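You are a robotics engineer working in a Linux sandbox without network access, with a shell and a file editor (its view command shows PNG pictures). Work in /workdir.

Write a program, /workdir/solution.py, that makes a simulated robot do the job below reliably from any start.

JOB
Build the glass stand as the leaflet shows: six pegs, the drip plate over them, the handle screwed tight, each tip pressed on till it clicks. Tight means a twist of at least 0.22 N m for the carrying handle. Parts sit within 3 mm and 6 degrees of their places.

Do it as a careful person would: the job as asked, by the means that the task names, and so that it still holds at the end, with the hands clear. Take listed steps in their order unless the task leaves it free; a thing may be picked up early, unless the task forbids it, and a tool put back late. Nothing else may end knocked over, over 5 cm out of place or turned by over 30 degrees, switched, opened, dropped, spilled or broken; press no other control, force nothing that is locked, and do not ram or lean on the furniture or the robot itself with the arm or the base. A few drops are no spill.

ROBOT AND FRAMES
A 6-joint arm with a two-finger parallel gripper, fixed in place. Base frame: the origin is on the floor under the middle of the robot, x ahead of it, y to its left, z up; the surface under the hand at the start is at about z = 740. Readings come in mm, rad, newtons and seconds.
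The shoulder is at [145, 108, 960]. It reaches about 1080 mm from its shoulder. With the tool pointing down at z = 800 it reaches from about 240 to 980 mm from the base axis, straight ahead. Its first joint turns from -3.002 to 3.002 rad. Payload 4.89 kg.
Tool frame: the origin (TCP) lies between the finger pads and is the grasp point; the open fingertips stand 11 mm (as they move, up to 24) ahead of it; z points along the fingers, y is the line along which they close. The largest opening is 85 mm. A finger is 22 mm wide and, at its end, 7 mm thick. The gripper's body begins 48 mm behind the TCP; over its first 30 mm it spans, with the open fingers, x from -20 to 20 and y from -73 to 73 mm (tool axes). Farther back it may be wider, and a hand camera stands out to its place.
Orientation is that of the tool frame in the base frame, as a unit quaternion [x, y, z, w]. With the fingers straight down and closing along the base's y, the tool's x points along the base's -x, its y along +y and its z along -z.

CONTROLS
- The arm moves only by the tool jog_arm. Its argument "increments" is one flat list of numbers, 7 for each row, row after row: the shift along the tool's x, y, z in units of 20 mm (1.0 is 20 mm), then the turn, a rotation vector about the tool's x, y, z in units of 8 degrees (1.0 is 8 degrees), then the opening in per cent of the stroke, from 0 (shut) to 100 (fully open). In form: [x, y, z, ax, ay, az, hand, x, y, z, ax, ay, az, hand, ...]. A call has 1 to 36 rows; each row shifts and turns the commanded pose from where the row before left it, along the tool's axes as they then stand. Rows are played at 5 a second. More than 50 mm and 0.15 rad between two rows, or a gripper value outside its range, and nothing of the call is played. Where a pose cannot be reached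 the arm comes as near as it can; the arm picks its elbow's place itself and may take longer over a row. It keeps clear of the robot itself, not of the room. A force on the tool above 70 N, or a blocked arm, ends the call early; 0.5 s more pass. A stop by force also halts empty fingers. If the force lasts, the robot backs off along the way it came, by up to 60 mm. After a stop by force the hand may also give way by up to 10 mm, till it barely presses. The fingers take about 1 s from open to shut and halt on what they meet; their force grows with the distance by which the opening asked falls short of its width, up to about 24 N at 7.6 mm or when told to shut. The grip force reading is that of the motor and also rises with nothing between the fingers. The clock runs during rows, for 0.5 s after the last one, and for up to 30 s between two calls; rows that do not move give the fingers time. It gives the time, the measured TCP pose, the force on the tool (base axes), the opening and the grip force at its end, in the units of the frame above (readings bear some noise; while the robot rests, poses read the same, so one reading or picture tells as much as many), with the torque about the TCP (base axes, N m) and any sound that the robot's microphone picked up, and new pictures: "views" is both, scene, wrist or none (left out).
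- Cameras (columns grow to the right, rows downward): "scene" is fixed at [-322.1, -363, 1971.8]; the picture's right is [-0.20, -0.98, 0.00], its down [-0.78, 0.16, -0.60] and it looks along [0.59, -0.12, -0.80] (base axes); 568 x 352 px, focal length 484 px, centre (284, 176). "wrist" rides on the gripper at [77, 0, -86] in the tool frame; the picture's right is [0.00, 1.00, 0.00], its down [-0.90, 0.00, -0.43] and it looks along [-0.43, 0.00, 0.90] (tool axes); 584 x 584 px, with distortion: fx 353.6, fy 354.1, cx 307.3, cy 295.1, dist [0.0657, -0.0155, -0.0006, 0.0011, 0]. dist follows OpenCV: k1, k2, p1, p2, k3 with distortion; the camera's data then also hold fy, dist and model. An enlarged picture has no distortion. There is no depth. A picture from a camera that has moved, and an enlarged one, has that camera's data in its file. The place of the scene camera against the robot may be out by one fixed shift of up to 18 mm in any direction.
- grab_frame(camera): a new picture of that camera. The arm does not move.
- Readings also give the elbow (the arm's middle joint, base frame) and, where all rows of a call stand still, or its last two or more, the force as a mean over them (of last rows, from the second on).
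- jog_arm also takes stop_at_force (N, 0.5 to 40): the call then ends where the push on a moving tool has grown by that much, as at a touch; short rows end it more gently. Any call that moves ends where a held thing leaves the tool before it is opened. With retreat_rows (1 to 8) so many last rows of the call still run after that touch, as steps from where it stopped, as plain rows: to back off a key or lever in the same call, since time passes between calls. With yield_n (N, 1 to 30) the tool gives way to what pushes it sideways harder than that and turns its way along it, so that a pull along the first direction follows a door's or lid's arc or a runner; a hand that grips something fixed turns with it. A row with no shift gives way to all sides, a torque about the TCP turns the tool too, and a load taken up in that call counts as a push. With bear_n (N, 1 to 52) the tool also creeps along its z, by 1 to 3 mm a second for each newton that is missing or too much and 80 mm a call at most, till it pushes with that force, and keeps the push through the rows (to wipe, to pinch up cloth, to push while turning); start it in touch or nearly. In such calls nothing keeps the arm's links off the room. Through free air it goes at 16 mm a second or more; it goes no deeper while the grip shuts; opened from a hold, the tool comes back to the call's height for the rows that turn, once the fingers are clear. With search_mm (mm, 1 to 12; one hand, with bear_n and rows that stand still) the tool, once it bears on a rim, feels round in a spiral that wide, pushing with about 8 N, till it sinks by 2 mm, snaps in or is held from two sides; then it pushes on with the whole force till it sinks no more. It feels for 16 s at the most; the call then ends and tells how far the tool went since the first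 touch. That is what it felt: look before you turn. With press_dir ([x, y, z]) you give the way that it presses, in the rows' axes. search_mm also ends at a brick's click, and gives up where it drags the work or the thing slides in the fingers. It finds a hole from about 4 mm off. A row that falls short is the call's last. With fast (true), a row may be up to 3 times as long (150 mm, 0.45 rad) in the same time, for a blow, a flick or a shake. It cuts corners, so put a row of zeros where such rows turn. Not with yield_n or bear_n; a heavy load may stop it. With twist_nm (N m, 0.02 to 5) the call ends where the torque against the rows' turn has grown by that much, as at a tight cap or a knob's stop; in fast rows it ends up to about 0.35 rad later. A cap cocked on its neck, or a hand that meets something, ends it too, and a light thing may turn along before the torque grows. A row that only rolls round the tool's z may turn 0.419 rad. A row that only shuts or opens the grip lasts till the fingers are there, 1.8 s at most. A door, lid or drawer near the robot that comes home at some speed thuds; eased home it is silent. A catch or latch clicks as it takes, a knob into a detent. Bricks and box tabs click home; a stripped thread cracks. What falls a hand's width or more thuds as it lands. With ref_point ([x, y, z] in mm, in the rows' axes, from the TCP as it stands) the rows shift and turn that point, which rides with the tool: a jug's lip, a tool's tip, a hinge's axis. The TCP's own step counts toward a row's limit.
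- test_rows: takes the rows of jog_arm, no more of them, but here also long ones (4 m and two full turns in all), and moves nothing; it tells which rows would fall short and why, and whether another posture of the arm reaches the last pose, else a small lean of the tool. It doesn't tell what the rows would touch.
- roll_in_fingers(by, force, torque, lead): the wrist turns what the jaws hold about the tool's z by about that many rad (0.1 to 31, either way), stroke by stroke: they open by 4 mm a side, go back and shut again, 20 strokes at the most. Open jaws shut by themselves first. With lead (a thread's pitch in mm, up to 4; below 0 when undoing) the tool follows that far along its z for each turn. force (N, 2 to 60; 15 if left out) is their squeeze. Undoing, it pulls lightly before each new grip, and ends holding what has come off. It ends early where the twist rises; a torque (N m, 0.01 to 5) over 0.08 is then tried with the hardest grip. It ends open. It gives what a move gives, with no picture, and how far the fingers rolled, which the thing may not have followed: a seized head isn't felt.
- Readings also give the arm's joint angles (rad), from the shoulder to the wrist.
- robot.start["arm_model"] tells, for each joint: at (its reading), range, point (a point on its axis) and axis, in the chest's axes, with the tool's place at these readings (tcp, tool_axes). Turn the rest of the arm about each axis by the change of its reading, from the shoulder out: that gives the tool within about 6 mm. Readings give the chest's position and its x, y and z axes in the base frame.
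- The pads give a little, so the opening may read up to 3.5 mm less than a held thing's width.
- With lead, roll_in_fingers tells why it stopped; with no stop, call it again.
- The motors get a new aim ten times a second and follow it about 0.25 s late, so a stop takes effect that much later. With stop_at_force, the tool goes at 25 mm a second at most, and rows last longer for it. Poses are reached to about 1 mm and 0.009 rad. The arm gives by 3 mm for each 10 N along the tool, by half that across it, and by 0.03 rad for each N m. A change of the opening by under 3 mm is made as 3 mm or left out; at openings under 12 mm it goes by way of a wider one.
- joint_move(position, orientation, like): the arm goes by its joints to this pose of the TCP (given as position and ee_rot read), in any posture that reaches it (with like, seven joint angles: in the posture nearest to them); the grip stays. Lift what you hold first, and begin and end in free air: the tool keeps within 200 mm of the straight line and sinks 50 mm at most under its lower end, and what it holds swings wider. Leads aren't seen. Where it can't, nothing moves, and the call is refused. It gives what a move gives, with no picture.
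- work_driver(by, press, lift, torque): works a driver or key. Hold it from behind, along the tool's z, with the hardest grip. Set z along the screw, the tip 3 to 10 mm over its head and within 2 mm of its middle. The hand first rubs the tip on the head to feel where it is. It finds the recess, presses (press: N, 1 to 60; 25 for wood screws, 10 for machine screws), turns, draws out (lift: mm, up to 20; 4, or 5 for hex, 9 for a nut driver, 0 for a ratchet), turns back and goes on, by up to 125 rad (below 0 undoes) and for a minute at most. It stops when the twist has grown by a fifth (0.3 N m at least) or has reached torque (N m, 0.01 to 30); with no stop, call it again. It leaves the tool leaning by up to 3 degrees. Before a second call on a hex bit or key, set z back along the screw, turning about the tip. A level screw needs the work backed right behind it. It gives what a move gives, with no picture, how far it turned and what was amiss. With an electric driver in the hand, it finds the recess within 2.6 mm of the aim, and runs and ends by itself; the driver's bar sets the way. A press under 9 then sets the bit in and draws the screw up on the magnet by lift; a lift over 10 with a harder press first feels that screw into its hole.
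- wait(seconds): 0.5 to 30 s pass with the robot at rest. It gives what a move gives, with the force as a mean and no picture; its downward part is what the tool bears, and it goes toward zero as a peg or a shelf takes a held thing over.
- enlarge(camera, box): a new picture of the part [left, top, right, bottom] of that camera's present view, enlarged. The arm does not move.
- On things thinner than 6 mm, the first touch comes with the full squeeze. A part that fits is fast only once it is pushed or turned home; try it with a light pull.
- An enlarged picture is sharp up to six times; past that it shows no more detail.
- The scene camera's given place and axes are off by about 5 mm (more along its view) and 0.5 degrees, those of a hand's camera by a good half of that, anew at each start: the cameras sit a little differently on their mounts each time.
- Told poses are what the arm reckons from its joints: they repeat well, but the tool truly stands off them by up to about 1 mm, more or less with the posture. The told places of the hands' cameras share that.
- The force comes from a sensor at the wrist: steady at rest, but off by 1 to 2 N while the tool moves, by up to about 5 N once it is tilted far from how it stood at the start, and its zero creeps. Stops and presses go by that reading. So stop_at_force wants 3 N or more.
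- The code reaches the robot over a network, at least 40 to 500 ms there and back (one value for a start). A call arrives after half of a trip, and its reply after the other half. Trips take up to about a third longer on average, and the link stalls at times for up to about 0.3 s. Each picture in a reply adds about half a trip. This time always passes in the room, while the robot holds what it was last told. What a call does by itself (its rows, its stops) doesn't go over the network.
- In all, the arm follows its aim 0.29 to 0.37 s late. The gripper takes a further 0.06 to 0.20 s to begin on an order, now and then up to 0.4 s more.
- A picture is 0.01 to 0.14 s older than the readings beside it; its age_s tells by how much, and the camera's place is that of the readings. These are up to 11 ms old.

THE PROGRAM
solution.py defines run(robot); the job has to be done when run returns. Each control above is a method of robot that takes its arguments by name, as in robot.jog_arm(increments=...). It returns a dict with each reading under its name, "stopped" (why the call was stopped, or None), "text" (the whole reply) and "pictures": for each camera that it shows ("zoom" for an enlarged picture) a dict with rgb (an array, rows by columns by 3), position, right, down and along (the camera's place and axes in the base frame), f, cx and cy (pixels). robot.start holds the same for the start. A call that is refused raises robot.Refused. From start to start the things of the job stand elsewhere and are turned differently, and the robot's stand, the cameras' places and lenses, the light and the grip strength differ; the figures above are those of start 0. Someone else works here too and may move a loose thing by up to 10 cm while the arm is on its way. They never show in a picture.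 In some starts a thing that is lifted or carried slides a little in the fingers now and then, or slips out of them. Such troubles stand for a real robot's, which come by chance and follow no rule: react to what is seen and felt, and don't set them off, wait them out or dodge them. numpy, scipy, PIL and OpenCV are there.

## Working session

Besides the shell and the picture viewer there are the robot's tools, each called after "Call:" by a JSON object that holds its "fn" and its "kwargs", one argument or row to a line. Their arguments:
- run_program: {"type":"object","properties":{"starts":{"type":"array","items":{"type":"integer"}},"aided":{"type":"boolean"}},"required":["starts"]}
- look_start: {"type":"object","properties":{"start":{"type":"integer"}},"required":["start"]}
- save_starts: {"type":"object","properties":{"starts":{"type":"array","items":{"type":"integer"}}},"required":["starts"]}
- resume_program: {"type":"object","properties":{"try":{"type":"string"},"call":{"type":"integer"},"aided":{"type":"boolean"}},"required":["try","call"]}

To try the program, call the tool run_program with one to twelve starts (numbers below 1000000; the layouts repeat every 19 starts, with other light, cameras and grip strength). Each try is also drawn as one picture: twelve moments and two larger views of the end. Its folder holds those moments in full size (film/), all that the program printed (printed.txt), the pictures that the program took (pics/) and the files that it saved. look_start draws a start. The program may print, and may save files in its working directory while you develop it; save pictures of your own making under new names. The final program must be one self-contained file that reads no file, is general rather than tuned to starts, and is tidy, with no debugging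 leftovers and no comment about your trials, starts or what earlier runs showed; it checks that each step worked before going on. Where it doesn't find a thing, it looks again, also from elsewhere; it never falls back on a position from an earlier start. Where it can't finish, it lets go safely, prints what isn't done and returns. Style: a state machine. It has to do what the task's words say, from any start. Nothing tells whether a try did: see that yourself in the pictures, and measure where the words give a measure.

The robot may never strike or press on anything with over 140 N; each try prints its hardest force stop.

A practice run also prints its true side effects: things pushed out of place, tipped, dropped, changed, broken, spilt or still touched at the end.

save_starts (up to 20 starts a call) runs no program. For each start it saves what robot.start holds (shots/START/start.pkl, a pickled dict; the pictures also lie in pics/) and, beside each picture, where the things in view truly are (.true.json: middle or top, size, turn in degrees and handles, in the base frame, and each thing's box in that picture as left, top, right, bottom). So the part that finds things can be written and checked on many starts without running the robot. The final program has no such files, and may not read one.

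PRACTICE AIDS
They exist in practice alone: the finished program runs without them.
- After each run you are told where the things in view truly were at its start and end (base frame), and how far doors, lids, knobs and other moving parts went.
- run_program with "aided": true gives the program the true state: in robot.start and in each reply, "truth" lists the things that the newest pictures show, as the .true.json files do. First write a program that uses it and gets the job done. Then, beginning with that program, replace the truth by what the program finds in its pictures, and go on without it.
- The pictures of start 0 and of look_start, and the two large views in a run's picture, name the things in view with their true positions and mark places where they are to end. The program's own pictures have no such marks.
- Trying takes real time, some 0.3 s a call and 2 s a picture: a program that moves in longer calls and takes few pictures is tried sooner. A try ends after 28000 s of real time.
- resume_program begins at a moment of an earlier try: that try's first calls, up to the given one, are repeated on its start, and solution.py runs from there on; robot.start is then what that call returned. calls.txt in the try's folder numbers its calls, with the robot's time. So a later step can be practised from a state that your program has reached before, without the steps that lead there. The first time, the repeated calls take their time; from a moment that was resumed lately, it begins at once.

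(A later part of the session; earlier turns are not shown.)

```bash
cd /workdir && cat build.sh && wc -l src/*.py && cat src/a_head.py src/b_view.py
```

```text
#!/bin/bash
cd /workdir
if [ "$1" = final ]; then cat src/[a-y]_*.py > solution.py; else cat src/[a-z]_*.py > solution.py; fi
python3 -m py_compile solution.py && wc -l solution.py
  127 src/a_head.py
  262 src/b_view.py
  202 src/c_hand.py
  180 src/e_survey.py
  245 src/f_plan.py
  388 src/g_job.py
   64 src/z_dev.py
 1468 total
"""Builds the glass stand: six pegs, the drip plate, the handle, six tips.

Lengths are in mm, angles in rad, and places in the robot's base frame.
"""
import copy
import itertools
import math
from dataclasses import dataclass, replace
from enum import Enum

import cv2
import numpy as np
from scipy import ndimage
from scipy.optimize import least_squares
from scipy.spatial.distance import cdist
from scipy.spatial.transform import Rotation

UP = np.array([0.0, 0.0, 1.0])
SIXTH = math.pi / 3
NOMINAL_TABLE = 740.0

# The kit.
BASE_RADIUS, BASE_HEIGHT, HOLE_CIRCLE, STUD_HEIGHT = 110.0, 22.0, 90.0, 62.0
PEG_LENGTH, PEG_FOOT, PEG_SPIGOT, PEG_COLLAR, PEG_RADIUS = 137.0, 5.0, 17.0, 21.0, 5.0
PEG_TOP = PEG_FOOT + PEG_LENGTH
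PLATE_RADIUS, PLATE_FLOOR, PLATE_HEIGHT, PLATE_SEAT, HUB_RADIUS = 108.0, 4.0, 24.0, 26.0, 18.0
HANDLE_LENGTH, KNOB_MIDDLE, KNOB_RADIUS, SHAFT_RADIUS = 151.0, 138.0, 18.0, 7.0
HANDLE_SEAT, THREAD_LENGTH = PLATE_SEAT + PLATE_HEIGHT, 5.0
TIP_RADIUS, TIP_HEIGHT, TIP_SEAT = 12.5, 21.0, 127.5
LEAFLET_WIDTH, LEAFLET_DEPTH, LEAFLET_HEIGHT = 420.0, 193.0, 265.0


class Trouble(Exception):
    """A step did not go as it should."""


# ---------------------------------------------------------------- geometry

def heading(angle):
    return np.array([math.cos(angle), math.sin(angle), 0.0])


def bearing(vector):
    return math.atan2(vector[1], vector[0])


def wrap(angle, period=2 * math.pi):
    return (angle + period / 2) % period - period / 2


def at_height(point, z):
    return np.array([point[0], point[1], z], float)


def apart(a, b):
    """The horizontal distance between two places."""
    return math.hypot(a[0] - b[0], a[1] - b[1])


def unit(vector):
    return np.asarray(vector, float) / np.linalg.norm(vector)


def turn(vector):
    return Rotation.from_rotvec(np.array(vector, float)).as_matrix()


def turn_of(matrix):
    return Rotation.from_matrix(matrix).as_rotvec()


@dataclass
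class Pose:
    """A frame: its origin p and its axes, the columns of R."""
    p: np.ndarray
    R: np.ndarray

    @staticmethod
    def upright(point, yaw=0.0):
        return Pose(np.array(point, float), turn(UP * yaw))

    @staticmethod
    def along(point, axis):
        """A frame whose z is the given axis and whose y is level."""
        z = unit(axis)
        y = np.cross(UP, z)
        y = unit(y) if np.linalg.norm(y) > 1e-6 else np.array([0.0, 1.0, 0.0])
        return Pose(np.array(point, float), np.column_stack([np.cross(y, z), y, z]))

    @property
    def axis(self):
        return self.R[:, 2]

    @property
    def lean(self):
        return math.acos(np.clip(self.R[2, 2], -1, 1))

    def at(self, height):
        return self.p + self.axis * height

    def apply(self, points):
        return np.asarray(points, float) @ self.R.T + self.p

    def inverse(self):
        return Pose(-self.p @ self.R, self.R.T)

    def __matmul__(self, other):
        return Pose(self.apply(other.p), self.R @ other.R)

    def nudged(self, change, pivot=(0, 0, 0)):
        """Shifted by change[:3] and turned about a pivot by change[3:], in its own axes."""
        spin = turn(change[3:])
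        return self @ Pose(change[:3] + pivot - spin @ pivot, spin)


def ring(radius, height, centre=(0, 0), count=36):
    angles = np.linspace(0, 2 * math.pi, count, endpoint=False)
    return np.column_stack([centre[0] + radius * np.cos(angles),
                            centre[1] + radius * np.sin(angles), np.full(count, float(height))])


def lathe(*profile, count=36):
    """The points of a round body from its (radius, height) profile."""
    return np.vstack([ring(radius, height, count=count) for radius, height in profile])


HOLES = ring(HOLE_CIRCLE, 0, count=6)


# ---------------------------------------------------------------- pictures

class View:
    """A picture with its camera, and maps of what its pixels look like."""

    def __init__(self, picture, mount=None, hidden=()):
        axes = np.array([picture["right"], picture["down"], picture["along"]], float).T
        u, _, vt = np.linalg.svd(axes)
        self.told = Pose(np.array(picture["position"], float), u @ vt)
        self.remount(np.zeros(6) if mount is None else mount)
        self.focal = np.array([picture["f"], picture.get("fy", picture["f"])], float)
        self.centre = np.array([picture["cx"], picture["cy"]], float) - 0.5
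        self.dist = np.array(picture.get("dist", np.zeros(5)), float)

        rgb = cv2.GaussianBlur(np.asarray(picture["rgb"], np.float32), (0, 0), 0.7) + 6
        red, green, blue = np.moveaxis(rgb, 2, 0)
        self.free = np.ones(red.shape, np.uint8)
        for body in hidden:
            self.hide(body)
        warm, cool, light = np.log(red / blue), np.log(green / red), rgb.mean(2)
        wood = (warm > 0.4) & (cool > -0.55) & (light > 45) & (self.free > 0)
        if wood.sum() < 2000:
            wood = (warm >= np.percentile(warm, 99))
        light = light / np.median(light[wood])
        pale = np.median(warm[wood]) - warm
        cool = cool - np.median(cool[wood])
        foreign = np.clip((pale - 0.22) / 0.25, 0, 1)
        teal = np.clip((cool - 0.62) / 0.3, 0, 1)
        self.maps = {
            "light": light,
            "pale": pale * np.minimum(light, 1),
            "green": (green - red) / np.median(red[wood] - green[wood] + 8),
            "foreign": foreign,
            "teal": teal,
            "dark": foreign * (1 - teal) * np.clip((1.0 - light) / 0.2, 0, 1),
            "white": foreign * np.clip((light - 1.15) / 0.2, 0, 1),
            "grey": foreign * (1 - teal),
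        }

    def copy(self):
        """The same view with a mask of its own."""
        twin = copy.copy(self)
        twin.free = self.free.copy()
        return twin

    def remount(self, mount):
        self.mount = mount
        self.camera = self.told.nudged(mount)

    def hide(self, body):
        """Marks the pixels that a convex body covers as unusable."""
        local = self.camera.inverse().apply(body)
        local[:, 2] = np.maximum(local[:, 2], 5)
        pixels = local[:, :2] / local[:, 2:] * self.focal + self.centre
        cv2.fillConvexPoly(self.free, cv2.convexHull(np.rint(pixels).astype(np.int32)), 0)

    def project(self, points):
        local = (np.asarray(points, float) - self.camera.p) @ self.camera.R
        depth = np.maximum(local[..., 2], 1e-3)
        x, y = local[..., 0] / depth, local[..., 1] / depth
        k1, k2, p1, p2, k3 = self.dist
        r2 = np.minimum(x * x + y * y, 2.0)
        gain = 1 + r2 * (k1 + r2 * (k2 + r2 * k3))
        return np.stack([x * gain + 2 * p1 * x * y + p2 * (r2 + 2 * x * x),
                         y * gain + p1 * (r2 + 2 * y * y) + 2 * p2 * x * y], -1) * self.focal + self.centre

    def read(self, name, pixels):
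        """A map's values at these pixels, and which of them can be seen."""
        where = [np.clip(pixels[..., 1], -9, 9999), np.clip(pixels[..., 0], -9, 9999)]
        return (ndimage.map_coordinates(self.maps[name], where, order=1, mode="nearest"),
                ndimage.map_coordinates(self.free, where, order=0, mode="constant") > 0)

    def sample(self, name, points):
        return self.read(name, self.project(points))


def share(views, name, points, otherwise=math.nan):
    """The mean of a map over those of the points that are seen, unless few of them are."""
    values, seen = (np.concatenate(part) for part in zip(*(view.sample(name, points) for view in views)))
    return float(values[seen].mean()) if seen.sum() >= 0.3 * len(points) else otherwise


@dataclass
class Piece:
    """A convex piece of a part, or a mark on it, and the maps that show its outline.

    sense says whether they fall (+1), rise (-1) or merely change (0) on the way out.
    """
    points: np.ndarray
    feature: str
    sense: int
    count: int = 32
    solid: bool = True


def mark(points, feature, sense, count):
    return Piece(points, feature, sense, count, solid=False)


def outline(view, pose, pieces):
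    """For each piece, points on its visible outline: in the part's frame, in the picture, and their normals."""
    hulls = []
    for piece in pieces:
        pixels = view.project(pose.apply(piece.points)).astype(np.float32)
        order = cv2.convexHull(pixels, returnPoints=False).ravel()
        if len(order) >= 3:
            hulls.append((piece, pixels[order], piece.points[order]))
    for piece, pixels, points in hulls:
        sides = np.roll(pixels, -1, 0) - pixels
        lengths = np.linalg.norm(sides, axis=1) + 1e-9
        ends = np.cumsum(lengths)
        stops = (np.arange(piece.count) + 0.5) * ends[-1] / piece.count
        side = np.searchsorted(ends, stops)
        part = (1 - (ends[side] - stops) / lengths[side])[:, None]
        local = points[side] * (1 - part) + np.roll(points, -1, 0)[side] * part
        normals = sides[side, ::-1] * [1, -1] / lengths[side, None]
        spots = view.project(pose.apply(local))
        bare = np.ones(piece.count, bool)
        for other, cover, _ in hulls:
            if other is not piece and other.solid and piece.solid:
                bare &= [cv2.pointPolygonTest(cover, tuple(spot), True) < -1.5 for spot in spots]
        yield piece, local[bare], spots[bare], normals[bare]


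def find_edges(view, piece, spots, normals, span):
    """Along each normal: the offset of the best edge within span pixels, its strength, and whether it is seen."""
    offsets = np.arange(-span - 1.5, span + 1.51, 0.5)
    pixels = spots[:, None] + offsets[None, :, None] * normals[:, None]
    slope = 0
    for name in piece.feature.split("+"):
        values, seen = view.read(name, pixels)
        fall = (values[:, :-4] - values[:, 4:]) / 2
        slope = slope + (fall * piece.sense if piece.sense else np.abs(fall))
    offsets = offsets[2:-2]
    best = 1 + np.argmax((slope * np.exp(-0.5 * (offsets / (1.2 * span)) ** 2))[:, 1:-1], axis=1)
    before, peak, after = (slope[np.arange(len(best)), best + k] for k in (-1, 0, 1))
    shift = 0.25 * (before - after) / np.minimum(before - 2 * peak + after, -1e-6)
    return offsets[best] + np.clip(shift, -0.5, 0.5), peak, seen.all(axis=1)


def fit_part(views, pieces, guess, doubt, pivot=0.0, spans=(8, 5, 3, 2), mount_doubt=(0,) * 6):
    """Lays a part's outline on the edges in the views.

    doubt says how far the guess may be off along and about each of its own axes; it turns about the
    point at height pivot. With mount_doubt the camera's seat on the hand is fitted too and left in the views.
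    Returns the pose and the share of the outline in view that lies on edges.
    """
    doubt = np.array([*doubt, *mount_doubt], float)
    loose = doubt > 0

    def posed(x):
        change = np.zeros(12)
        change[loose] = x * doubt[loose]
        if loose[6:].any():
            for view in views:
                view.remount(change[6:])
        return guess.nudged(change[:6], UP * pivot)

    def misses(x, edges):
        pose = posed(x)
        return np.concatenate([((view.project(pose.apply(local)) - marks) * normals).sum(1)
                               for view, local, marks, normals, _ in edges])

    x = np.zeros(loose.sum())
    for span in spans:
        edges = []
        for view in views:
            found = []
            for piece, local, spots, normals in outline(view, posed(x), pieces):
                offset, strength, seen = find_edges(view, piece, spots, normals, span)
                found.append([a[seen] for a in (local, spots + offset[:, None] * normals, normals, strength)])
            if found:
                edges.append((view, *(np.concatenate(column) for column in zip(*found))))
        if sum(len(edge[1]) for edge in edges) < 12:
            return guess, 0.0
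        weight = np.clip(np.concatenate([edge[4] for edge in edges]) / 0.06, 0, 1)
        scale = max(0.6, span / 4)

        def cost(x):
            miss = misses(x, edges) / scale
            return np.concatenate([weight * miss / (1 + miss ** 2) ** 0.4, x])

        x = least_squares(cost, x, max_nfev=15).x
    return posed(x), float(np.mean((np.abs(misses(x, edges)) < 1.2) & (weight > 0.4)))


BASE_SHAPE = [Piece(lathe((BASE_RADIUS - 0.3, 0), (BASE_RADIUS - 0.3, BASE_HEIGHT - 1), count=120), "pale", 1, 100),
              mark(ring(16.1, PLATE_SEAT), "light", 1, 40)] + [
    mark(ring(5.6, BASE_HEIGHT - 2, hole), "light", -1, 16) for hole in HOLES]
PLATE_SHAPE = [Piece(lathe((PLATE_RADIUS - 1, 0), (PLATE_RADIUS, 8), count=120), "pale+light", 1, 60),
               mark(ring(4.3, PLATE_HEIGHT), "light", -1, 20)] + [
    mark(ring(5.9, PLATE_FLOOR, hole), "light", -1, 20) for hole in HOLES]
PEG_SHAPE = [Piece(lathe((8.9, PEG_SPIGOT), (8.9, PEG_COLLAR)), "pale+light", 0, 36),
             Piece(lathe((4.9, PEG_COLLAR), (4.9, PEG_LENGTH - 8), (2.8, PEG_LENGTH)), "pale+light", 0, 36),
             mark(ring(2.9, PEG_LENGTH), "pale+light", 1, 24)]
HANDLE_SHAPE = [Piece(lathe((16, 1.5), (16, 4), (SHAFT_RADIUS, 14)), "pale+light", 0, 32),
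                Piece(lathe((5.8, 20), (5.8, 128)), "pale+light", 0, 40),
                Piece(lathe((15.5, 128), (KNOB_RADIUS, 130.5), (KNOB_RADIUS, 148.5), (15.5, HANDLE_LENGTH)),
                      "pale+light", 0, 48)]
TIP_SHAPE = [Piece(lathe((10.5, 0), (12.45, 2), (12.45, 13.4), (11.85, 16.5), (10, 19.1), (7.4, 21), (4.3, 21.5)),
                   "green+light", 0, 48)]


def rod_balls(radius, low, high):
    """Balls (x, y, z, radius) that fill an upright rod."""
    heights = np.linspace(low + radius, high - radius, max(1, round((high - low) / radius / 1.5)))
    return np.array([(0, 0, z, radius) for z in heights], float)


def disc_balls(radius, low, high):
    """Balls that fill a level disc."""
    size = (high - low) / 2
    pitch = max(1.3 * size, 9)
    circles = np.linspace(0, radius - size, 1 + math.ceil((radius - size) / pitch))
    middles = np.vstack([ring(r, low + size, count=1 + int(2 * math.pi * r / pitch)) for r in circles])
    return np.column_stack([middles, np.full(len(middles), size)])


def moved(balls, pose):
    return np.column_stack([pose.apply(balls[:, :3]), balls[:, 3]])


@dataclass(eq=False)
class Kind:
    """A kind of part. Its frame has z along its axis and the origin at its foot."""
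    name: str
    length: float
    radius: float
    shape: list
    least_fit: float
    balls: np.ndarray


BASE = Kind("base", BASE_HEIGHT, BASE_RADIUS, BASE_SHAPE, 0.5,
            np.vstack([disc_balls(BASE_RADIUS, 0, BASE_HEIGHT), rod_balls(4, BASE_HEIGHT, STUD_HEIGHT)]))
PEG = Kind("peg", PEG_LENGTH, 9, PEG_SHAPE, 0.52,
           np.vstack([rod_balls(PEG_RADIUS, 0, PEG_LENGTH), disc_balls(9, PEG_SPIGOT - 1, PEG_COLLAR + 1)]))
PLATE = Kind("drip plate", PLATE_HEIGHT, PLATE_RADIUS, PLATE_SHAPE, 0.5,
             np.vstack([disc_balls(PLATE_RADIUS, 0, 8), disc_balls(HUB_RADIUS, 8, PLATE_HEIGHT)]))
HANDLE = Kind("handle", HANDLE_LENGTH, 17, HANDLE_SHAPE, 0.4,
              np.vstack([disc_balls(16, 0, 8), rod_balls(SHAFT_RADIUS, 4, 130), disc_balls(19, 127, HANDLE_LENGTH)]))
TIP = Kind("tip", TIP_HEIGHT, TIP_RADIUS, TIP_SHAPE, 0.5, disc_balls(TIP_RADIUS, 0, TIP_HEIGHT))


@dataclass(eq=False)
class Thing:
    kind: Kind
    pose: Pose

    @property
    def balls(self):
        return moved(self.kind.balls, self.pose)

    @property
    def middle(self):
        return self.pose.at(self.kind.length / 2)

    @property
    def upright(self):
        return self.pose.lean < 0.5
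```

```bash
cd /workdir && cat src/c_hand.py src/e_survey.py
```

```text
# ---------------------------------------------------------------- the hand and the arm

STROKE = 85.0


def fingertip(width):
    """How far the fingertips stand ahead of the TCP at this opening."""
    return math.sqrt(57.5 ** 2 - (width / 2 - 5.5) ** 2) - 33


def box(x, y, z):
    """The middle and the half size of a box, from its three ranges."""
    low, high = np.sort(np.array([x, y, z], float), axis=1).T
    return np.array([(low + high) / 2, (high - low) / 2])


def hand_boxes(width):
    """The hand in the tool frame: the pads first, the body and the camera last."""
    tip, half = fingertip(width), width / 2
    finger = [(11, half + 8, tip - 20, tip), (12, half + 13, tip - 38, tip - 20), (14, half + 24, tip - 46, tip - 38),
              (20, min(half + 32, 73), tip - 60, tip - 46), (20, 62 + width / 7.5, -95, tip - 60)]
    return np.array([box((-x, x), (side * half, side * outer), (back, front))
                     for x, outer, back, front in finger for side in (1, -1)]
                    + [box((-20, 20), (-43, 43), (-78, -55)), box((-38, 38), (-43, 43), (-152, -76)),
                       box((-61, -38), (-25, 25), (-136, -80)), box((36, 102), (-22, 22), (-137, -71))])


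CORNERS = np.array([(x, y, z) for x in (-1, 1) for y in (-1, 1) for z in (-1, 1)], float)


def hand_cover(width):
    """The bodies that hide part of the wrist picture, in the tool frame."""
    return [middle + CORNERS * (half + [1, 0, 1]) for middle, half in hand_boxes(width)[:-3]]


@dataclass(eq=False)
class Stance:
    """A pose of the tool: fingers down, tilted about the jaws' line, banked sideways, and turned by yaw.

    The hand's camera looks towards yaw. Yaw is not wrapped, so it also tells how far the wrist is wound.
    """
    p: np.ndarray
    yaw: float
    tilt: float = 0.0
    bank: float = 0.0

    @property
    def angles(self):
        return np.array([self.yaw, self.tilt, self.bank])

    @property
    def pose(self):
        (cy, ct, cb), (sy, st, sb) = np.cos(self.angles), np.sin(self.angles)
        leaning = np.array([[-ct, 0, -st], [-sb * st, cb, sb * ct], [cb * st, sb, -cb * ct]])
        return Pose(self.p, np.array([[cy, -sy, 0], [sy, cy, 0], [0, 0, 1]]) @ leaning)

    def shifted(self, by):
        return replace(self, p=self.p + by)

    def raised(self, by):
        return self.shifted(UP * by)

    def at_height(self, z):
        return self.raised(z - self.p[2])

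    def line_to(self, goal, length, angle, eased=False):
        """The stances on the way to the goal, at most a length and an angle apart."""
        shift, swing = goal.p - self.p, goal.angles - self.angles
        count = max(np.linalg.norm(shift) / length, np.linalg.norm(swing) / angle)
        parts = np.linspace(0, 1, 1 + max(1, math.ceil(count * (1.5 if eased else 1))))[1:]
        if eased:
            parts = parts * parts * (3 - 2 * parts)
        return [Stance(self.p + shift * part, *(self.angles + swing * part)) for part in parts]


class Linkage:
    """The arm's joints and links, to tell what it reaches and where its wrist then is."""

    def __init__(self, start, stance):
        model = start["arm_model"]
        chest = Pose(np.array(start["chest position"], float), np.array(start["chest axes"], float).T)
        used = np.linalg.norm(model["axis"], axis=1) > 0.5
        self.rest, self.limits = np.array(model["at"])[used], np.array(model["range"])[used]
        self.points = chest.apply(np.array(model["point"])[used])
        self.axes = np.array([unit(chest.R @ axis) for axis in np.array(model["axis"])[used]])
        self.tool = chest @ Pose(np.array(model["tcp"], float), np.array(model["tool_axes"], float).T)
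        self.stance = stance

    def forward(self, angles):
        spin, shift = np.tile(np.eye(3), (len(angles), 1, 1)), np.zeros((len(angles), 3))
        points, axes = [], []
        for point, axis, change in zip(self.points, self.axes, (angles - self.rest).T):
            points.append(spin @ point + shift)
            axes.append(spin @ axis)
            spin = spin @ turn(np.outer(change, axis))
            shift = points[-1] - spin @ point
        return np.stack(points, 1), np.stack(axes, 1), spin @ self.tool.p + shift, spin @ self.tool.R

    def solve(self, stances):
        """Which of the stances are in reach, and for each the middles of balls along the forearm and the wrist."""
        places, frames = np.array([s.p for s in stances]), np.array([s.pose.R for s in stances])
        swing = np.array([wrap(bearing(s.p) - bearing(self.stance.p)) for s in stances])
        angles = np.tile(self.rest, (len(stances), 1))
        angles[:, 0] += swing
        angles[:, 5] += swing - np.array([s.yaw - self.stance.yaw for s in stances])
        for _ in range(14):
            points, axes, tcp, tool = self.forward(angles)
            miss = np.hstack([(places - tcp) / 300, turn_of(frames @ tool.transpose(0, 2, 1))])
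            rates = np.concatenate([np.cross(axes, tcp[:, None] - points) / 300, axes], 2)
            step = np.linalg.solve(rates @ rates.transpose(0, 2, 1) + 1e-3 * np.eye(6), rates @ miss[..., None])[..., 0]
            angles += step / np.maximum(1, np.abs(step).max(1, keepdims=True) / 0.35)
        free = (angles > self.limits[:, 0] + 0.1) & (angles < self.limits[:, 1] - 0.1)
        wrist = points[:, 5] + axes[:, 5] * ((points[:, 4] - points[:, 5]) * axes[:, 5]).sum(1, keepdims=True)
        chain = [points[:, 2], points[:, 3], points[:, 4], wrist, points[:, 5] - 35 * tool[:, :, 2]]
        links = np.concatenate([np.linspace(a, b, count, axis=1) for a, b, count in zip(chain, chain[1:], (8, 4, 4, 3))], 1)
        return free.all(1) & (np.abs(miss).max(1) < 0.005), links


class Arm:
    """The robot's controls, in stances."""

    def __init__(self, robot):
        self.robot = robot
        self.mount = np.zeros(6)
        self.take(robot.start)
        self.opening = min(self.width, STROKE)
        self.resume()
        self.linkage = Linkage(robot.start, self.stance)

    def take(self, reply):
        self.reply = reply
        self.tool = Pose(np.array(reply["position"], float), Rotation.from_quat(reply["ee_rot"]).as_matrix())
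        self.width = reply["grip_width"]

    def resume(self):
        """Goes on from where the tool is, wherever it was sent."""
        frame, joints = self.tool.R, self.reply["joint angles"]
        wound = joints[0] - joints[-1]
        self.aim = self.tool
        self.stance = Stance(self.tool.p, wound + wrap(math.atan2(-frame[0, 1], frame[1, 1]) - wound),
                             math.atan2(frame[2, 0], -frame[2, 2]), math.asin(frame[2, 1]))

    def increments(self, stances):
        rows, last = [], self.aim
        for stance in stances:
            step, last = last.inverse() @ stance.pose, stance.pose
            rows += [*step.p / 20, *turn_of(step.R) / math.radians(8), 100 * self.opening / STROKE]
        return [float(number) for number in rows]

    def play(self, stances, **options):
        """Plays a row for each stance. Returns why that was stopped, if it was."""
        for first in range(0, len(stances), 36):
            batch = stances[first:first + 36]
            self.take(self.robot.jog_arm(increments=self.increments(batch), **options))
            self.stance, self.aim = batch[-1], batch[-1].pose
            if self.reply["stopped"]:
                self.resume()
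                return self.reply["stopped"]
        return None

    def can_follow(self, goals):
        stances = [s for a, b in zip([self.stance] + goals, goals) for s in a.line_to(b, 160, 0.6)]
        return "would fall short" not in self.robot.test_rows(increments=self.increments(stances[:36]))["text"][:20]

    def move(self, *goals, pace=1.0):
        """Goes through free air, coming to rest at each goal."""
        stances = [stance for start, goal in zip((self.stance, *goals), goals)
                   for stance in start.line_to(goal, 44 * pace, 0.135, eased=True) + [goal]]
        stopped = self.play(stances)
        lag = self.aim.inverse() @ self.tool
        if stopped or np.linalg.norm(lag.p) > 8:
            self.resume()
            raise Trouble(f"the arm did not get where it was sent ({stopped or 'out of reach'})")
        self.aim = self.aim.nudged(0.3 * np.concatenate([lag.p, turn_of(lag.R)]))

    def settle(self, goal, point):
        """Goes to a stance, and corrects it till a point of the tool's frame is right above where it should be."""
        self.move(goal, pace=0.6)
        for _ in range(2):
            miss = at_height(goal.pose.apply(point) - self.tool.apply(point), 0)
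            if np.linalg.norm(miss) > 0.45:
                self.play([self.stance.shifted(miss)] * 2)

    def feel(self, z, force=5, step=4):
        """Lowers the TCP to this height, or till it meets something. Returns whether it did."""
        return bool(self.play(self.stance.line_to(self.stance.at_height(z), step, 1), stop_at_force=force))

    def bear(self, force, rows=4, **options):
        """Pushes straight down."""
        self.play([self.stance] * rows, bear_n=force, press_dir=[float(x) for x in -UP @ self.aim.R], **options)

    def set_opening(self, opening):
        self.opening = opening
        self.play([self.stance] * 2)

    def look(self, camera="wrist"):
        picture = self.robot.grab_frame(camera=camera)["pictures"][camera]
        if camera == "scene":
            return View(picture)
        return View(picture, self.mount, [self.tool.apply(body) for body in hand_cover(self.width)])


# ---------------------------------------------------------------- the table from above

class Grid:
    """A square of the table seen from straight above, put together from several views."""

    def __init__(self, centre, half, cell):
        steps = np.arange(-half, half + 1, cell, dtype=float)
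        self.cell = cell
        self.x, self.y = np.meshgrid(centre[0] + steps, centre[1] + steps)

    def cut(self, views, name, z):
        """What each view shows of a map in the level plane at z: the values, and where they are seen."""
        points = np.dstack([self.x, self.y, np.full(self.x.shape, float(z))])
        values, seen = (np.array(part) for part in zip(*(view.sample(name, points) for view in views)))
        return values * seen, seen

    def distance(self, point):
        return np.hypot(self.x - point[0], self.y - point[1])

    def places(self, mask):
        return np.column_stack([self.x[mask], self.y[mask]])

    def disc(self, outer, inner=-1):
        steps = np.arange(-int(outer / self.cell), int(outer / self.cell) + 1) * self.cell
        radius = np.hypot(*np.meshgrid(steps, steps))
        return ((radius <= outer) & (radius > inner)).astype(np.uint8)

    def mean(self, cut, outer, inner=-1, least=0.6):
        """A cut's mean over a disc or a ring round each cell; nan where too little of that is seen."""
        kernel = self.disc(outer, inner) / self.disc(outer, inner).sum()
        total, count = (cv2.filter2D(layer.sum(0, dtype=np.float32), -1, kernel, borderType=cv2.BORDER_CONSTANT)
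                        for layer in cut)
        return np.where(count > least, total / np.maximum(count, least), np.nan)

    def peaks(self, score, least, spacing, most):
        """The best cells of a score that lie apart, as (x, y)."""
        score, found = np.nan_to_num(score, nan=-9.0), []
        while len(found) < most and score.max() > least:
            best = np.unravel_index(score.argmax(), score.shape)
            found.append(np.array([self.x[best], self.y[best]]))
            score[self.distance(found[-1]) < spacing] = -9
        return found


def disc_spots(views, grid, look, radius, z):
    """Places where a disc of this look lies on bare wood."""
    inside = grid.mean(grid.cut(views, look, z), radius - 3)
    around = grid.mean(grid.cut(views, "foreign", z), radius + 25, radius + 3, least=0.4)
    return grid.peaks(inside - around, 0.3, radius, 3)


def find_wheel(views, grid, table, kind, mount_doubt=(0,) * 6):
    """The pose of the base or of the drip plate, with its x towards a hole, or None."""
    look, face = ("dark", BASE_HEIGHT - 2) if kind is BASE else ("white", PLATE_FLOOR)
    holes = np.vstack([ring(3, face, hole, 6) for hole in HOLES])
    for spot in disc_spots(views, grid, look, kind.radius, table + face):
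        rim, _ = fit_part(views, kind.shape[:1], Pose.upright(at_height(spot, table)), (8, 8, 0, 0, 0, 0),
                          spans=(12, 8, 5), mount_doubt=mount_doubt)
        guess = min((Pose.upright(rim.p, yaw) for yaw in np.linspace(0, SIXTH, 30, endpoint=False)),
                    key=lambda pose: share(views, "light", pose.apply(holes), otherwise=9))
        pose, quality = fit_part(views, kind.shape, guess, (4, 4, 0, 0, 0, 0.05), mount_doubt=mount_doubt)
        if quality > 0.5:
            return pose
    return None


def find_wood(views, grid, table):
    """The cells where bare wood is seen, and how far each cell lies inside the table's edge."""
    foreign, seen = grid.cut(views, "foreign", table)
    wood = cv2.morphologyEx((seen & (foreign < 0.3)).any(0).astype(np.uint8), cv2.MORPH_OPEN, grid.disc(8))
    labels, count = ndimage.label(wood)
    if not count:
        raise Trouble("the table is not in view")
    wood = labels == 1 + np.argmax(np.bincount(labels.ravel())[1:])
    top = cv2.fillConvexPoly(np.zeros(wood.shape, np.uint8), cv2.convexHull(np.argwhere(wood)[:, ::-1].copy()), 1)
    return wood, ndimage.distance_transform_edt(np.pad(top, 1))[1:-1, 1:-1] * grid.cell


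def find_leaflet(views, grid, table, unknown, base):
    """The leaflet's corners (front foot, ridge and back foot, for either side) among the unknown cells, or None."""
    white = grid.mean(grid.cut(views, "white", table), 6) > 0.3
    labels, count = ndimage.label(cv2.morphologyEx(unknown.astype(np.uint8), cv2.MORPH_OPEN, grid.disc(25)))
    sizes = ndimage.sum(white, labels, 1 + np.arange(count)) * grid.cell ** 2
    if not count or sizes.max() < 4000:
        return None
    cells = grid.places(labels == 1 + sizes.argmax())

    def front(angle):
        depth = cells @ heading(angle)[:2]
        return cells[depth < depth.min() + 12]

    angle = max(bearing(cells.mean(0) - base[:2]) + np.linspace(-0.9, 0.9, 120), key=lambda a: len(front(a)))
    back, side = heading(angle), heading(angle + math.pi / 2)
    depth, across = (front(angle) @ back[:2]).min(), front(angle) @ side[:2]
    half = max(np.ptp(across) + 24, LEAFLET_WIDTH) / 2
    middle = (across.min() + across.max()) / 2
    profile = [(0, 0), (LEAFLET_DEPTH - 8, LEAFLET_HEIGHT), (LEAFLET_DEPTH, 0)]
    return np.array([[back * (depth + behind) + side * end + UP * (table + height) for behind, height in profile]
                     for end in (middle - half, middle + half)])


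def leaflet_balls(corners):
    sides = [np.vstack([np.linspace(foot, ridge, 20), np.linspace(ridge, heel, 10), np.linspace(heel, foot, 8)])
             for foot, ridge, heel in corners]
    middles = np.linspace(*sides, 24).reshape(-1, 3)
    return np.column_stack([middles, np.full(len(middles), 5.0)])


def holder_balls(places, table):
    """The block that the pegs are delivered in, from the places where they stood."""
    middle, size, angle = cv2.minAreaRect(np.array([place[:2] for place in places], np.float32))
    xs, ys = (np.linspace(-1, 1, 2 + int(side / 12 + 3)) * (side / 2 + 18) for side in size)
    balls = np.array([(x, y, BASE_HEIGHT / 2, BASE_HEIGHT / 2) for x in xs for y in ys])
    return moved(balls, Pose.upright(at_height(middle, table), math.radians(angle)))


def fit_resting(views, kind, guess, spans=(8, 5, 3, 2)):
    """Fits a part that stands or lies at the guess's height."""
    doubt = (4, 4, 0, 0, 0, 0.05 * (kind is PLATE)) if guess.lean < 0.5 else (3, 5, 8, 0.1, 0.06, 0)
    return fit_part(views, kind.shape, guess, doubt, kind.length / 2, spans)


def best_fits(views, kind, guesses, spans=(8, 5, 3, 2)):
    """The things that the guesses settle on, the surest first, each of them once."""
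    found = []
    for pose, quality in sorted((fit_resting(views, kind, guess, spans) for guess in guesses), key=lambda fit: -fit[1]):
        thing = Thing(kind, pose)
        if quality > kind.least_fit and all(apart(thing.middle, other.middle) > 18 for other in found):
            found.append(thing)
    return found


def blob(views, grid, look, z, radius, gap):
    """How well each cell shows a small disc of this look at height z."""
    return grid.mean(grid.cut(views, look, z), radius) - grid.mean(grid.cut(views, look, z), gap + 8, gap)


def find_standing_pegs(views, grid, table, allowed):
    collars = np.clip(blob(views, grid, "grey", table + PEG_FOOT + PEG_COLLAR, 8, 14), 0, 1)
    tops = ndimage.maximum_filter(np.nan_to_num(blob(views, grid, "grey", table + PEG_TOP, 3, 7)), 3)
    spots = grid.peaks(np.sqrt(collars * np.clip(tops, 0, 1)) * allowed, 0.3, 20, 10)
    guesses = [Pose.upright(at_height(spot, table + PEG_FOOT)) for spot in spots]
    return best_fits(views, PEG, guesses, spans=(5, 3, 2))


def rod_guesses(views, grid, kind, z, allowed):
    """Poses in which a bright rod may lie level with its axis at height z."""
    shine = np.nan_to_num(grid.mean(grid.cut(views, "grey", z), grid.cell), nan=1.0).astype(np.float32)
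    steps = np.arange(-int(70 / grid.cell), int(70 / grid.cell) + 1) * grid.cell
    x, y = np.meshgrid(steps, steps)
    angles, scores = np.linspace(0, math.pi, 40, endpoint=False), []
    for angle in angles:
        along, across = x * math.cos(angle) + y * math.sin(angle), y * math.cos(angle) - x * math.sin(angle)
        strips = [((np.abs(along) < half) & (np.abs(across - offset) < 3.5)).astype(np.float32)
                  for half, offset in ((kind.length / 2 - 2, 0), (35, -14), (35, 14))]
        rod, left, right = (cv2.filter2D(shine, -1, strip / strip.sum()) for strip in strips)
        scores.append(rod - np.maximum(left, right))
    guesses = []
    for spot in grid.peaks(np.max(scores, axis=0) * allowed, 0.3, 45, 5):
        axis = heading(angles[np.argmax(np.array(scores)[:, grid.distance(spot) < 0.1])])
        guesses += [Pose.along(at_height(spot, z) - way * kind.length / 2, way) for way in (axis, -axis)]
    return guesses


def has_knob(views, pose):
    return share(views, "dark", pose.apply(lathe((6, KNOB_MIDDLE - 4), (6, KNOB_MIDDLE + 4), count=6))) > 0.6


def find_handle(views, grid, table, allowed):
    knobs = grid.peaks(blob(views, grid, "dark", table + KNOB_MIDDLE, 13, 25) * allowed, 0.3, 30, 3)
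    guesses = [Pose.upright(at_height(spot, table)) for spot in knobs]
    guesses += rod_guesses(views, grid, HANDLE, table + HANDLE.radius, allowed)
    return best_fits(views, HANDLE, [pose for pose in guesses if has_knob(views, pose)], spans=(12, 8, 5, 3, 2))[:1]


def find_tips(views, grid, table, allowed):
    spots = grid.peaks(grid.mean(grid.cut(views, "teal", table + TIP_HEIGHT / 2), 8) * allowed, 0.5, 22, 9)
    return best_fits(views, TIP, [Pose.upright(at_height(spot, table)) for spot in spots], spans=(5, 3, 2))
```

```bash
cd /workdir && cat src/f_plan.py
```

```text
# ---------------------------------------------------------------- what is where, and how to get round it

MARGIN, CEILING, LINK_RADIUS = 15.0, 520.0, 52.0


class Bench:
    """What is known of the table and of how far the stand is built."""

    def __init__(self):
        self.table = NOMINAL_TABLE
        self.base = None
        self.leaflet = None
        self.peg_places = []
        self.loose = []
        self.free_spots = np.zeros((0, 2))
        self.fitted = {PEG: set(), PLATE: set(), HANDLE: set(), TIP: set()}

    @staticmethod
    def places(kind):
        return range(6 if kind in (PEG, TIP) else 1)

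    def seat(self, kind, place):
        """The pose of a part in the finished stand."""
        height = {PEG: PEG_FOOT, PLATE: PLATE_SEAT, HANDLE: HANDLE_SEAT, TIP: TIP_SEAT}[kind]
        return self.base @ Pose.upright(UP * height + (HOLES[place] if kind in (PEG, TIP) else 0))

    def vacant(self, kind):
        return [place for place in self.places(kind) if place not in self.fitted[kind]]

    def obstacles(self, without=None, built=()):
        """Balls that fill everything on the table but one thing; the kinds in built count as fitted."""
        things = [thing for thing in self.loose if thing is not without and (thing.kind is TIP or thing.kind not in built)]
        if self.base is not None:
            things.append(Thing(BASE, self.base))
            things += [Thing(kind, self.seat(kind, place)) for kind, done in self.fitted.items()
                       for place in (self.places(kind) if kind in built else done)]
        balls = [np.zeros((0, 4))] + [thing.balls for thing in things]
        if self.leaflet is not None:
            balls.append(leaflet_balls(self.leaflet))
        if self.peg_places:
            balls.append(holder_balls(self.peg_places, self.table))
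        return np.vstack(balls)

    def travel_floor(self):
        """The height that the hand and its load keep over: above all loose things, even if they were moved."""
        standing = any(thing.kind is HANDLE and thing.upright for thing in self.loose)
        return self.table + (HANDLE_LENGTH if standing else 2 * KNOB_RADIUS)

    def stand_shape(self):
        """What shows of the stand as far as it is built, in the base's frame."""
        def seated(kind, place, pieces):
            pose = self.base.inverse() @ self.seat(kind, place)
            return [replace(piece, points=pose.apply(piece.points), solid=False) for piece in pieces]

        if self.vacant(PLATE):
            pieces = BASE.shape[:2] + [BASE.shape[2 + place] for place in self.vacant(PEG)]
        else:
            pieces = [replace(BASE.shape[0], points=np.vstack([BASE.shape[0].points, PLATE.shape[0].points + UP * PLATE_SEAT]))]
        for place in self.fitted[PEG]:
            pieces += seated(TIP, place, TIP.shape) if place in self.fitted[TIP] else seated(PEG, place, PEG.shape[1:])
        return pieces

    def inspect(self, views):
        """Tells from the views which parts are in the stand."""
        def shows(look, kind, place, *profile):
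            return share(views, look, self.seat(kind, place).apply(lathe(*profile, count=12))) > 0.5

        def has_peg(place):
            seat = self.seat(PEG, place)
            pose, quality = fit_part(views, PEG.shape, seat, (1, 1, 0, 0.01, 0.01, 0), spans=(4, 3, 2))
            return quality > 0.45 and apart(pose.p, seat.p) < 2.5

        covered = shows("white", PLATE, 0, (45, PLATE_FLOOR), (65, PLATE_FLOOR))
        self.fitted[PLATE] = {0} if covered else set()
        if not covered:
            self.fitted[PEG] = set(filter(has_peg, range(6)))
        self.fitted[HANDLE] = {0} if covered and has_knob(views, self.seat(HANDLE, 0)) else set()
        self.fitted[TIP] = {place for place in range(6) if shows("teal", TIP, place, (5, 14))}

    def chart(self, views):
        """Finds the leaflet, the loose parts and the free places on the table."""
        grid = Grid(self.base.p, 620, 2.5)
        wood, inside = find_wood(views, grid, self.table)
        allowed = (inside > 0) & (grid.distance(self.base.p) > BASE_RADIUS + 2)
        self.loose = []
        plate = find_wheel(views, grid, self.table, PLATE) if self.vacant(PLATE) else None
        if plate is not None:
            self.loose.append(Thing(PLATE, plate))
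            allowed &= grid.distance(plate.p) > PLATE_RADIUS + 2
        leaflet = find_leaflet(views, grid, self.table, allowed & ~wood, self.base.p)
        self.leaflet = self.leaflet if leaflet is None else leaflet
        for view in views:
            if self.leaflet is not None:
                view.hide(self.leaflet.reshape(-1, 3))
            for place in self.fitted[TIP]:
                view.hide(self.seat(TIP, place).apply(lathe((TIP_RADIUS + 3, -3), (TIP_RADIUS + 3, TIP_HEIGHT + 3))))
        if self.vacant(PEG):
            pegs = find_standing_pegs(views, grid, self.table, allowed)
            self.loose += pegs
            self.peg_places += [peg.pose.p for peg in pegs if all(apart(peg.pose.p, p) > 10 for p in self.peg_places)]
        if self.vacant(HANDLE):
            self.loose += find_handle(views, grid, self.table, allowed)
        self.loose += find_tips(views, grid, self.table, allowed)
        roomy = (ndimage.distance_transform_edt(wood) * grid.cell > 45) & (inside > 90)
        roomy[np.arange(len(roomy)) % 12 > 0] = roomy[:, np.arange(len(roomy)) % 12 > 0] = False
        self.free_spots = grid.places(roomy)

    def missing(self):
        """The kinds of which fewer parts were found than the stand still needs."""
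        return [kind for kind in self.fitted
                if sum(thing.kind is kind for thing in self.loose) < len(self.vacant(kind))]


def ball_gap(some, others):
    if not len(some) or not len(others):
        return math.inf
    return float((cdist(some[:, :3], others[:, :3]) - some[:, 3:] - others[:, 3]).min())


def hand_gap(tool, boxes, balls):
    near = balls[np.linalg.norm(balls[:, :3] - tool.at(-60), axis=1) < 175]
    local = tool.inverse().apply(near[:, :3])
    outside = np.linalg.norm(np.maximum(np.abs(local[:, None] - boxes[:, 0]) - boxes[:, 1], 0), axis=2)
    return float((outside - near[:, 3:]).min(initial=math.inf))


def lowest(tool, boxes):
    return float((tool.apply(boxes[:, 0])[:, 2] - boxes[:, 1] @ np.abs(tool.R[2])).min())


class Planner:
    """Picks stances and routes that keep the hand, the wrist and the load clear."""

    def __init__(self, linkage, bench):
        self.linkage, self.bench = linkage, bench

    def arm_gaps(self, stances, balls):
        reached, links = self.linkage.solve(stances)
        tall = balls[balls[:, 2] > links[..., 2].min() - 100]
        gaps = [ball_gap(np.column_stack([middles, np.full(len(middles), LINK_RADIUS)]), tall) for middles in links]
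        gaps = np.minimum(gaps, links[..., 2].min(1) - LINK_RADIUS - self.bench.table)
        return np.where(reached, gaps, -math.inf)

    def rank(self, options, width, balls, yaw=None):
        """Of (stance, drawback) pairs, the stances that the hand can come straight down to, the best first."""
        if not options:
            return []
        boxes, scored = hand_boxes(width), []
        for (stance, drawback), gap in zip(options, self.arm_gaps([stance for stance, _ in options], balls)):
            gap = min(gap, 16, lowest(stance.pose, boxes[4:]) - self.bench.table)
            for lift in range(0, 200, 20):
                if gap > 2:
                    gap = min(gap, hand_gap(stance.raised(lift).pose, boxes, balls))
            if gap > 2:
                scored.append((gap - drawback - (0 if yaw is None else 1.5 * abs(stance.yaw - yaw)), stance))
        return [stance for _, stance in sorted(scored, key=lambda entry: -entry[0])]

    def route(self, start, goal, width, load):
        """The lowest way up, straight across and down to the goal that is clear, or None.

        The load is given as balls in the tool frame.
        """
        boxes, balls, floor = hand_boxes(width), self.bench.obstacles(), self.bench.travel_floor()

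        def least_height(stance):
            for z in np.arange(floor, self.bench.table + CEILING, 15):
                tool = stance.at_height(z).pose
                carried = moved(load, tool)
                bottom = min(lowest(tool, boxes), (carried[:, 2] - carried[:, 3]).min(initial=math.inf))
                high = balls[balls[:, 2] + balls[:, 3] > bottom - MARGIN - 1]
                if bottom > floor + MARGIN and min(hand_gap(tool, boxes, high), ball_gap(carried, high)) > MARGIN:
                    return z
            return math.inf

        def heights_above(end):
            heights = end.p[2] + np.arange(0, 400, 15)
            return heights[self.linkage.solve([end.at_height(z) for z in heights])[0] | (heights == end.p[2])]

        line = [start] + start.line_to(goal.at_height(start.p[2]), 15, 0.12)
        least = np.array([least_height(stance) for stance in line])
        for first, last in sorted(itertools.product(heights_above(start), heights_above(goal)),
                                  key=lambda ends: sum(ends) + max(ends) / 2):
            heights = np.linspace(first, last, len(line))
            if (heights >= least).all():
                tight = self.arm_gaps([stance.at_height(z) for stance, z in zip(line, heights)], balls) < MARGIN
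                if not tight[1:].any():
                    return [start.at_height(first), goal.at_height(last), goal]
                least[1:][tight[1:]] = heights[1:][tight[1:]] + 10
        return None


def yaws_at(place, step=math.pi / 12, first=0.0):
    """Yaws a step apart, over all that the wrist may be wound to above a place."""
    middle = first + step * round((bearing(place) - first) / step)
    return [middle + step * k for k in range(-math.ceil(3.6 / step), 1 + math.ceil(3.6 / step))]


@dataclass
class Grip:
    """How a part is taken: where on its axis, how deep on the pads, and with what widths of the jaws."""
    height: float
    depth: float
    width: float
    opening: float
    hover: float

    def stance(self, pose, floor, yaw, tilt=0.0, bank=0.0):
        """The stance for this grip, drawn back as far as the fingertips need to stay above the floor."""
        stance = Stance(pose.at(self.height), yaw, tilt, bank)
        stance = stance.shifted(-self.depth * stance.pose.axis)
        sunk = floor + 2.5 - min(lowest(stance.pose, hand_boxes(width)[:2]) for width in (self.width, self.opening))
        return stance.shifted(max(0.0, sunk) * (UP - math.tan(bank) * heading(yaw + math.pi / 2)))


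UPRIGHT_GRIPS = {PEG: Grip(123, 0, 10, 28, 45), PLATE: Grip(15, 15, 36, 60, 130),
                 HANDLE: Grip(KNOB_MIDDLE, 7, 36, 60, 55), TIP: Grip(9, 18, 25, 44, 50)}


def grasps(thing, table):
    """The ways to take a thing, as (grip, stance, drawback)."""
    kind, pose = thing.kind, thing.pose
    if kind is PLATE:
        grip = UPRIGHT_GRIPS[kind]
        return [(grip, grip.stance(pose, pose.p[2] + PLATE_FLOOR, yaw), 0)
                for yaw in yaws_at(pose.p, SIXTH, bearing(pose.R[:, 0]) + SIXTH / 2)]
    if thing.upright:
        grip = UPRIGHT_GRIPS[kind]
        return [(grip, grip.stance(pose, pose.p[2], yaw, tilt), 40 * abs(tilt))
                for tilt in ((0, 0.2, -0.2, 0.4, -0.4) if kind is TIP else (0,)) for yaw in yaws_at(pose.p)]
    ways = []
    for height, side, slant, bank in itertools.product((85, 72, 98, 110, 60), (1, -1), (0.52, 0.35, 0.7), (0, 0.3, -0.3)):
        grip = Grip(height, 14, 14, 34, 110)
        drawback = abs(height - 85) / 8 + 10 * abs(slant - 0.55) + 4 * (side < 0) + 30 * abs(bank)
        ways += [(grip, grip.stance(pose, table, yaw, side * slant, bank), drawback)
                 for yaw in yaws_at(pose.p, 2 * math.pi, bearing(side * pose.axis))]
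    return ways


def placing(hold, foot, yaw, tilt=None):
    """The stance that puts a held part's foot at a place, upright unless a tilt is given."""
    if tilt is None:
        tilt = math.atan2(hold.axis[0], -hold.axis[2])
    return Stance(foot - Stance(UP, yaw, tilt).pose.R @ hold.p, yaw, tilt)
```

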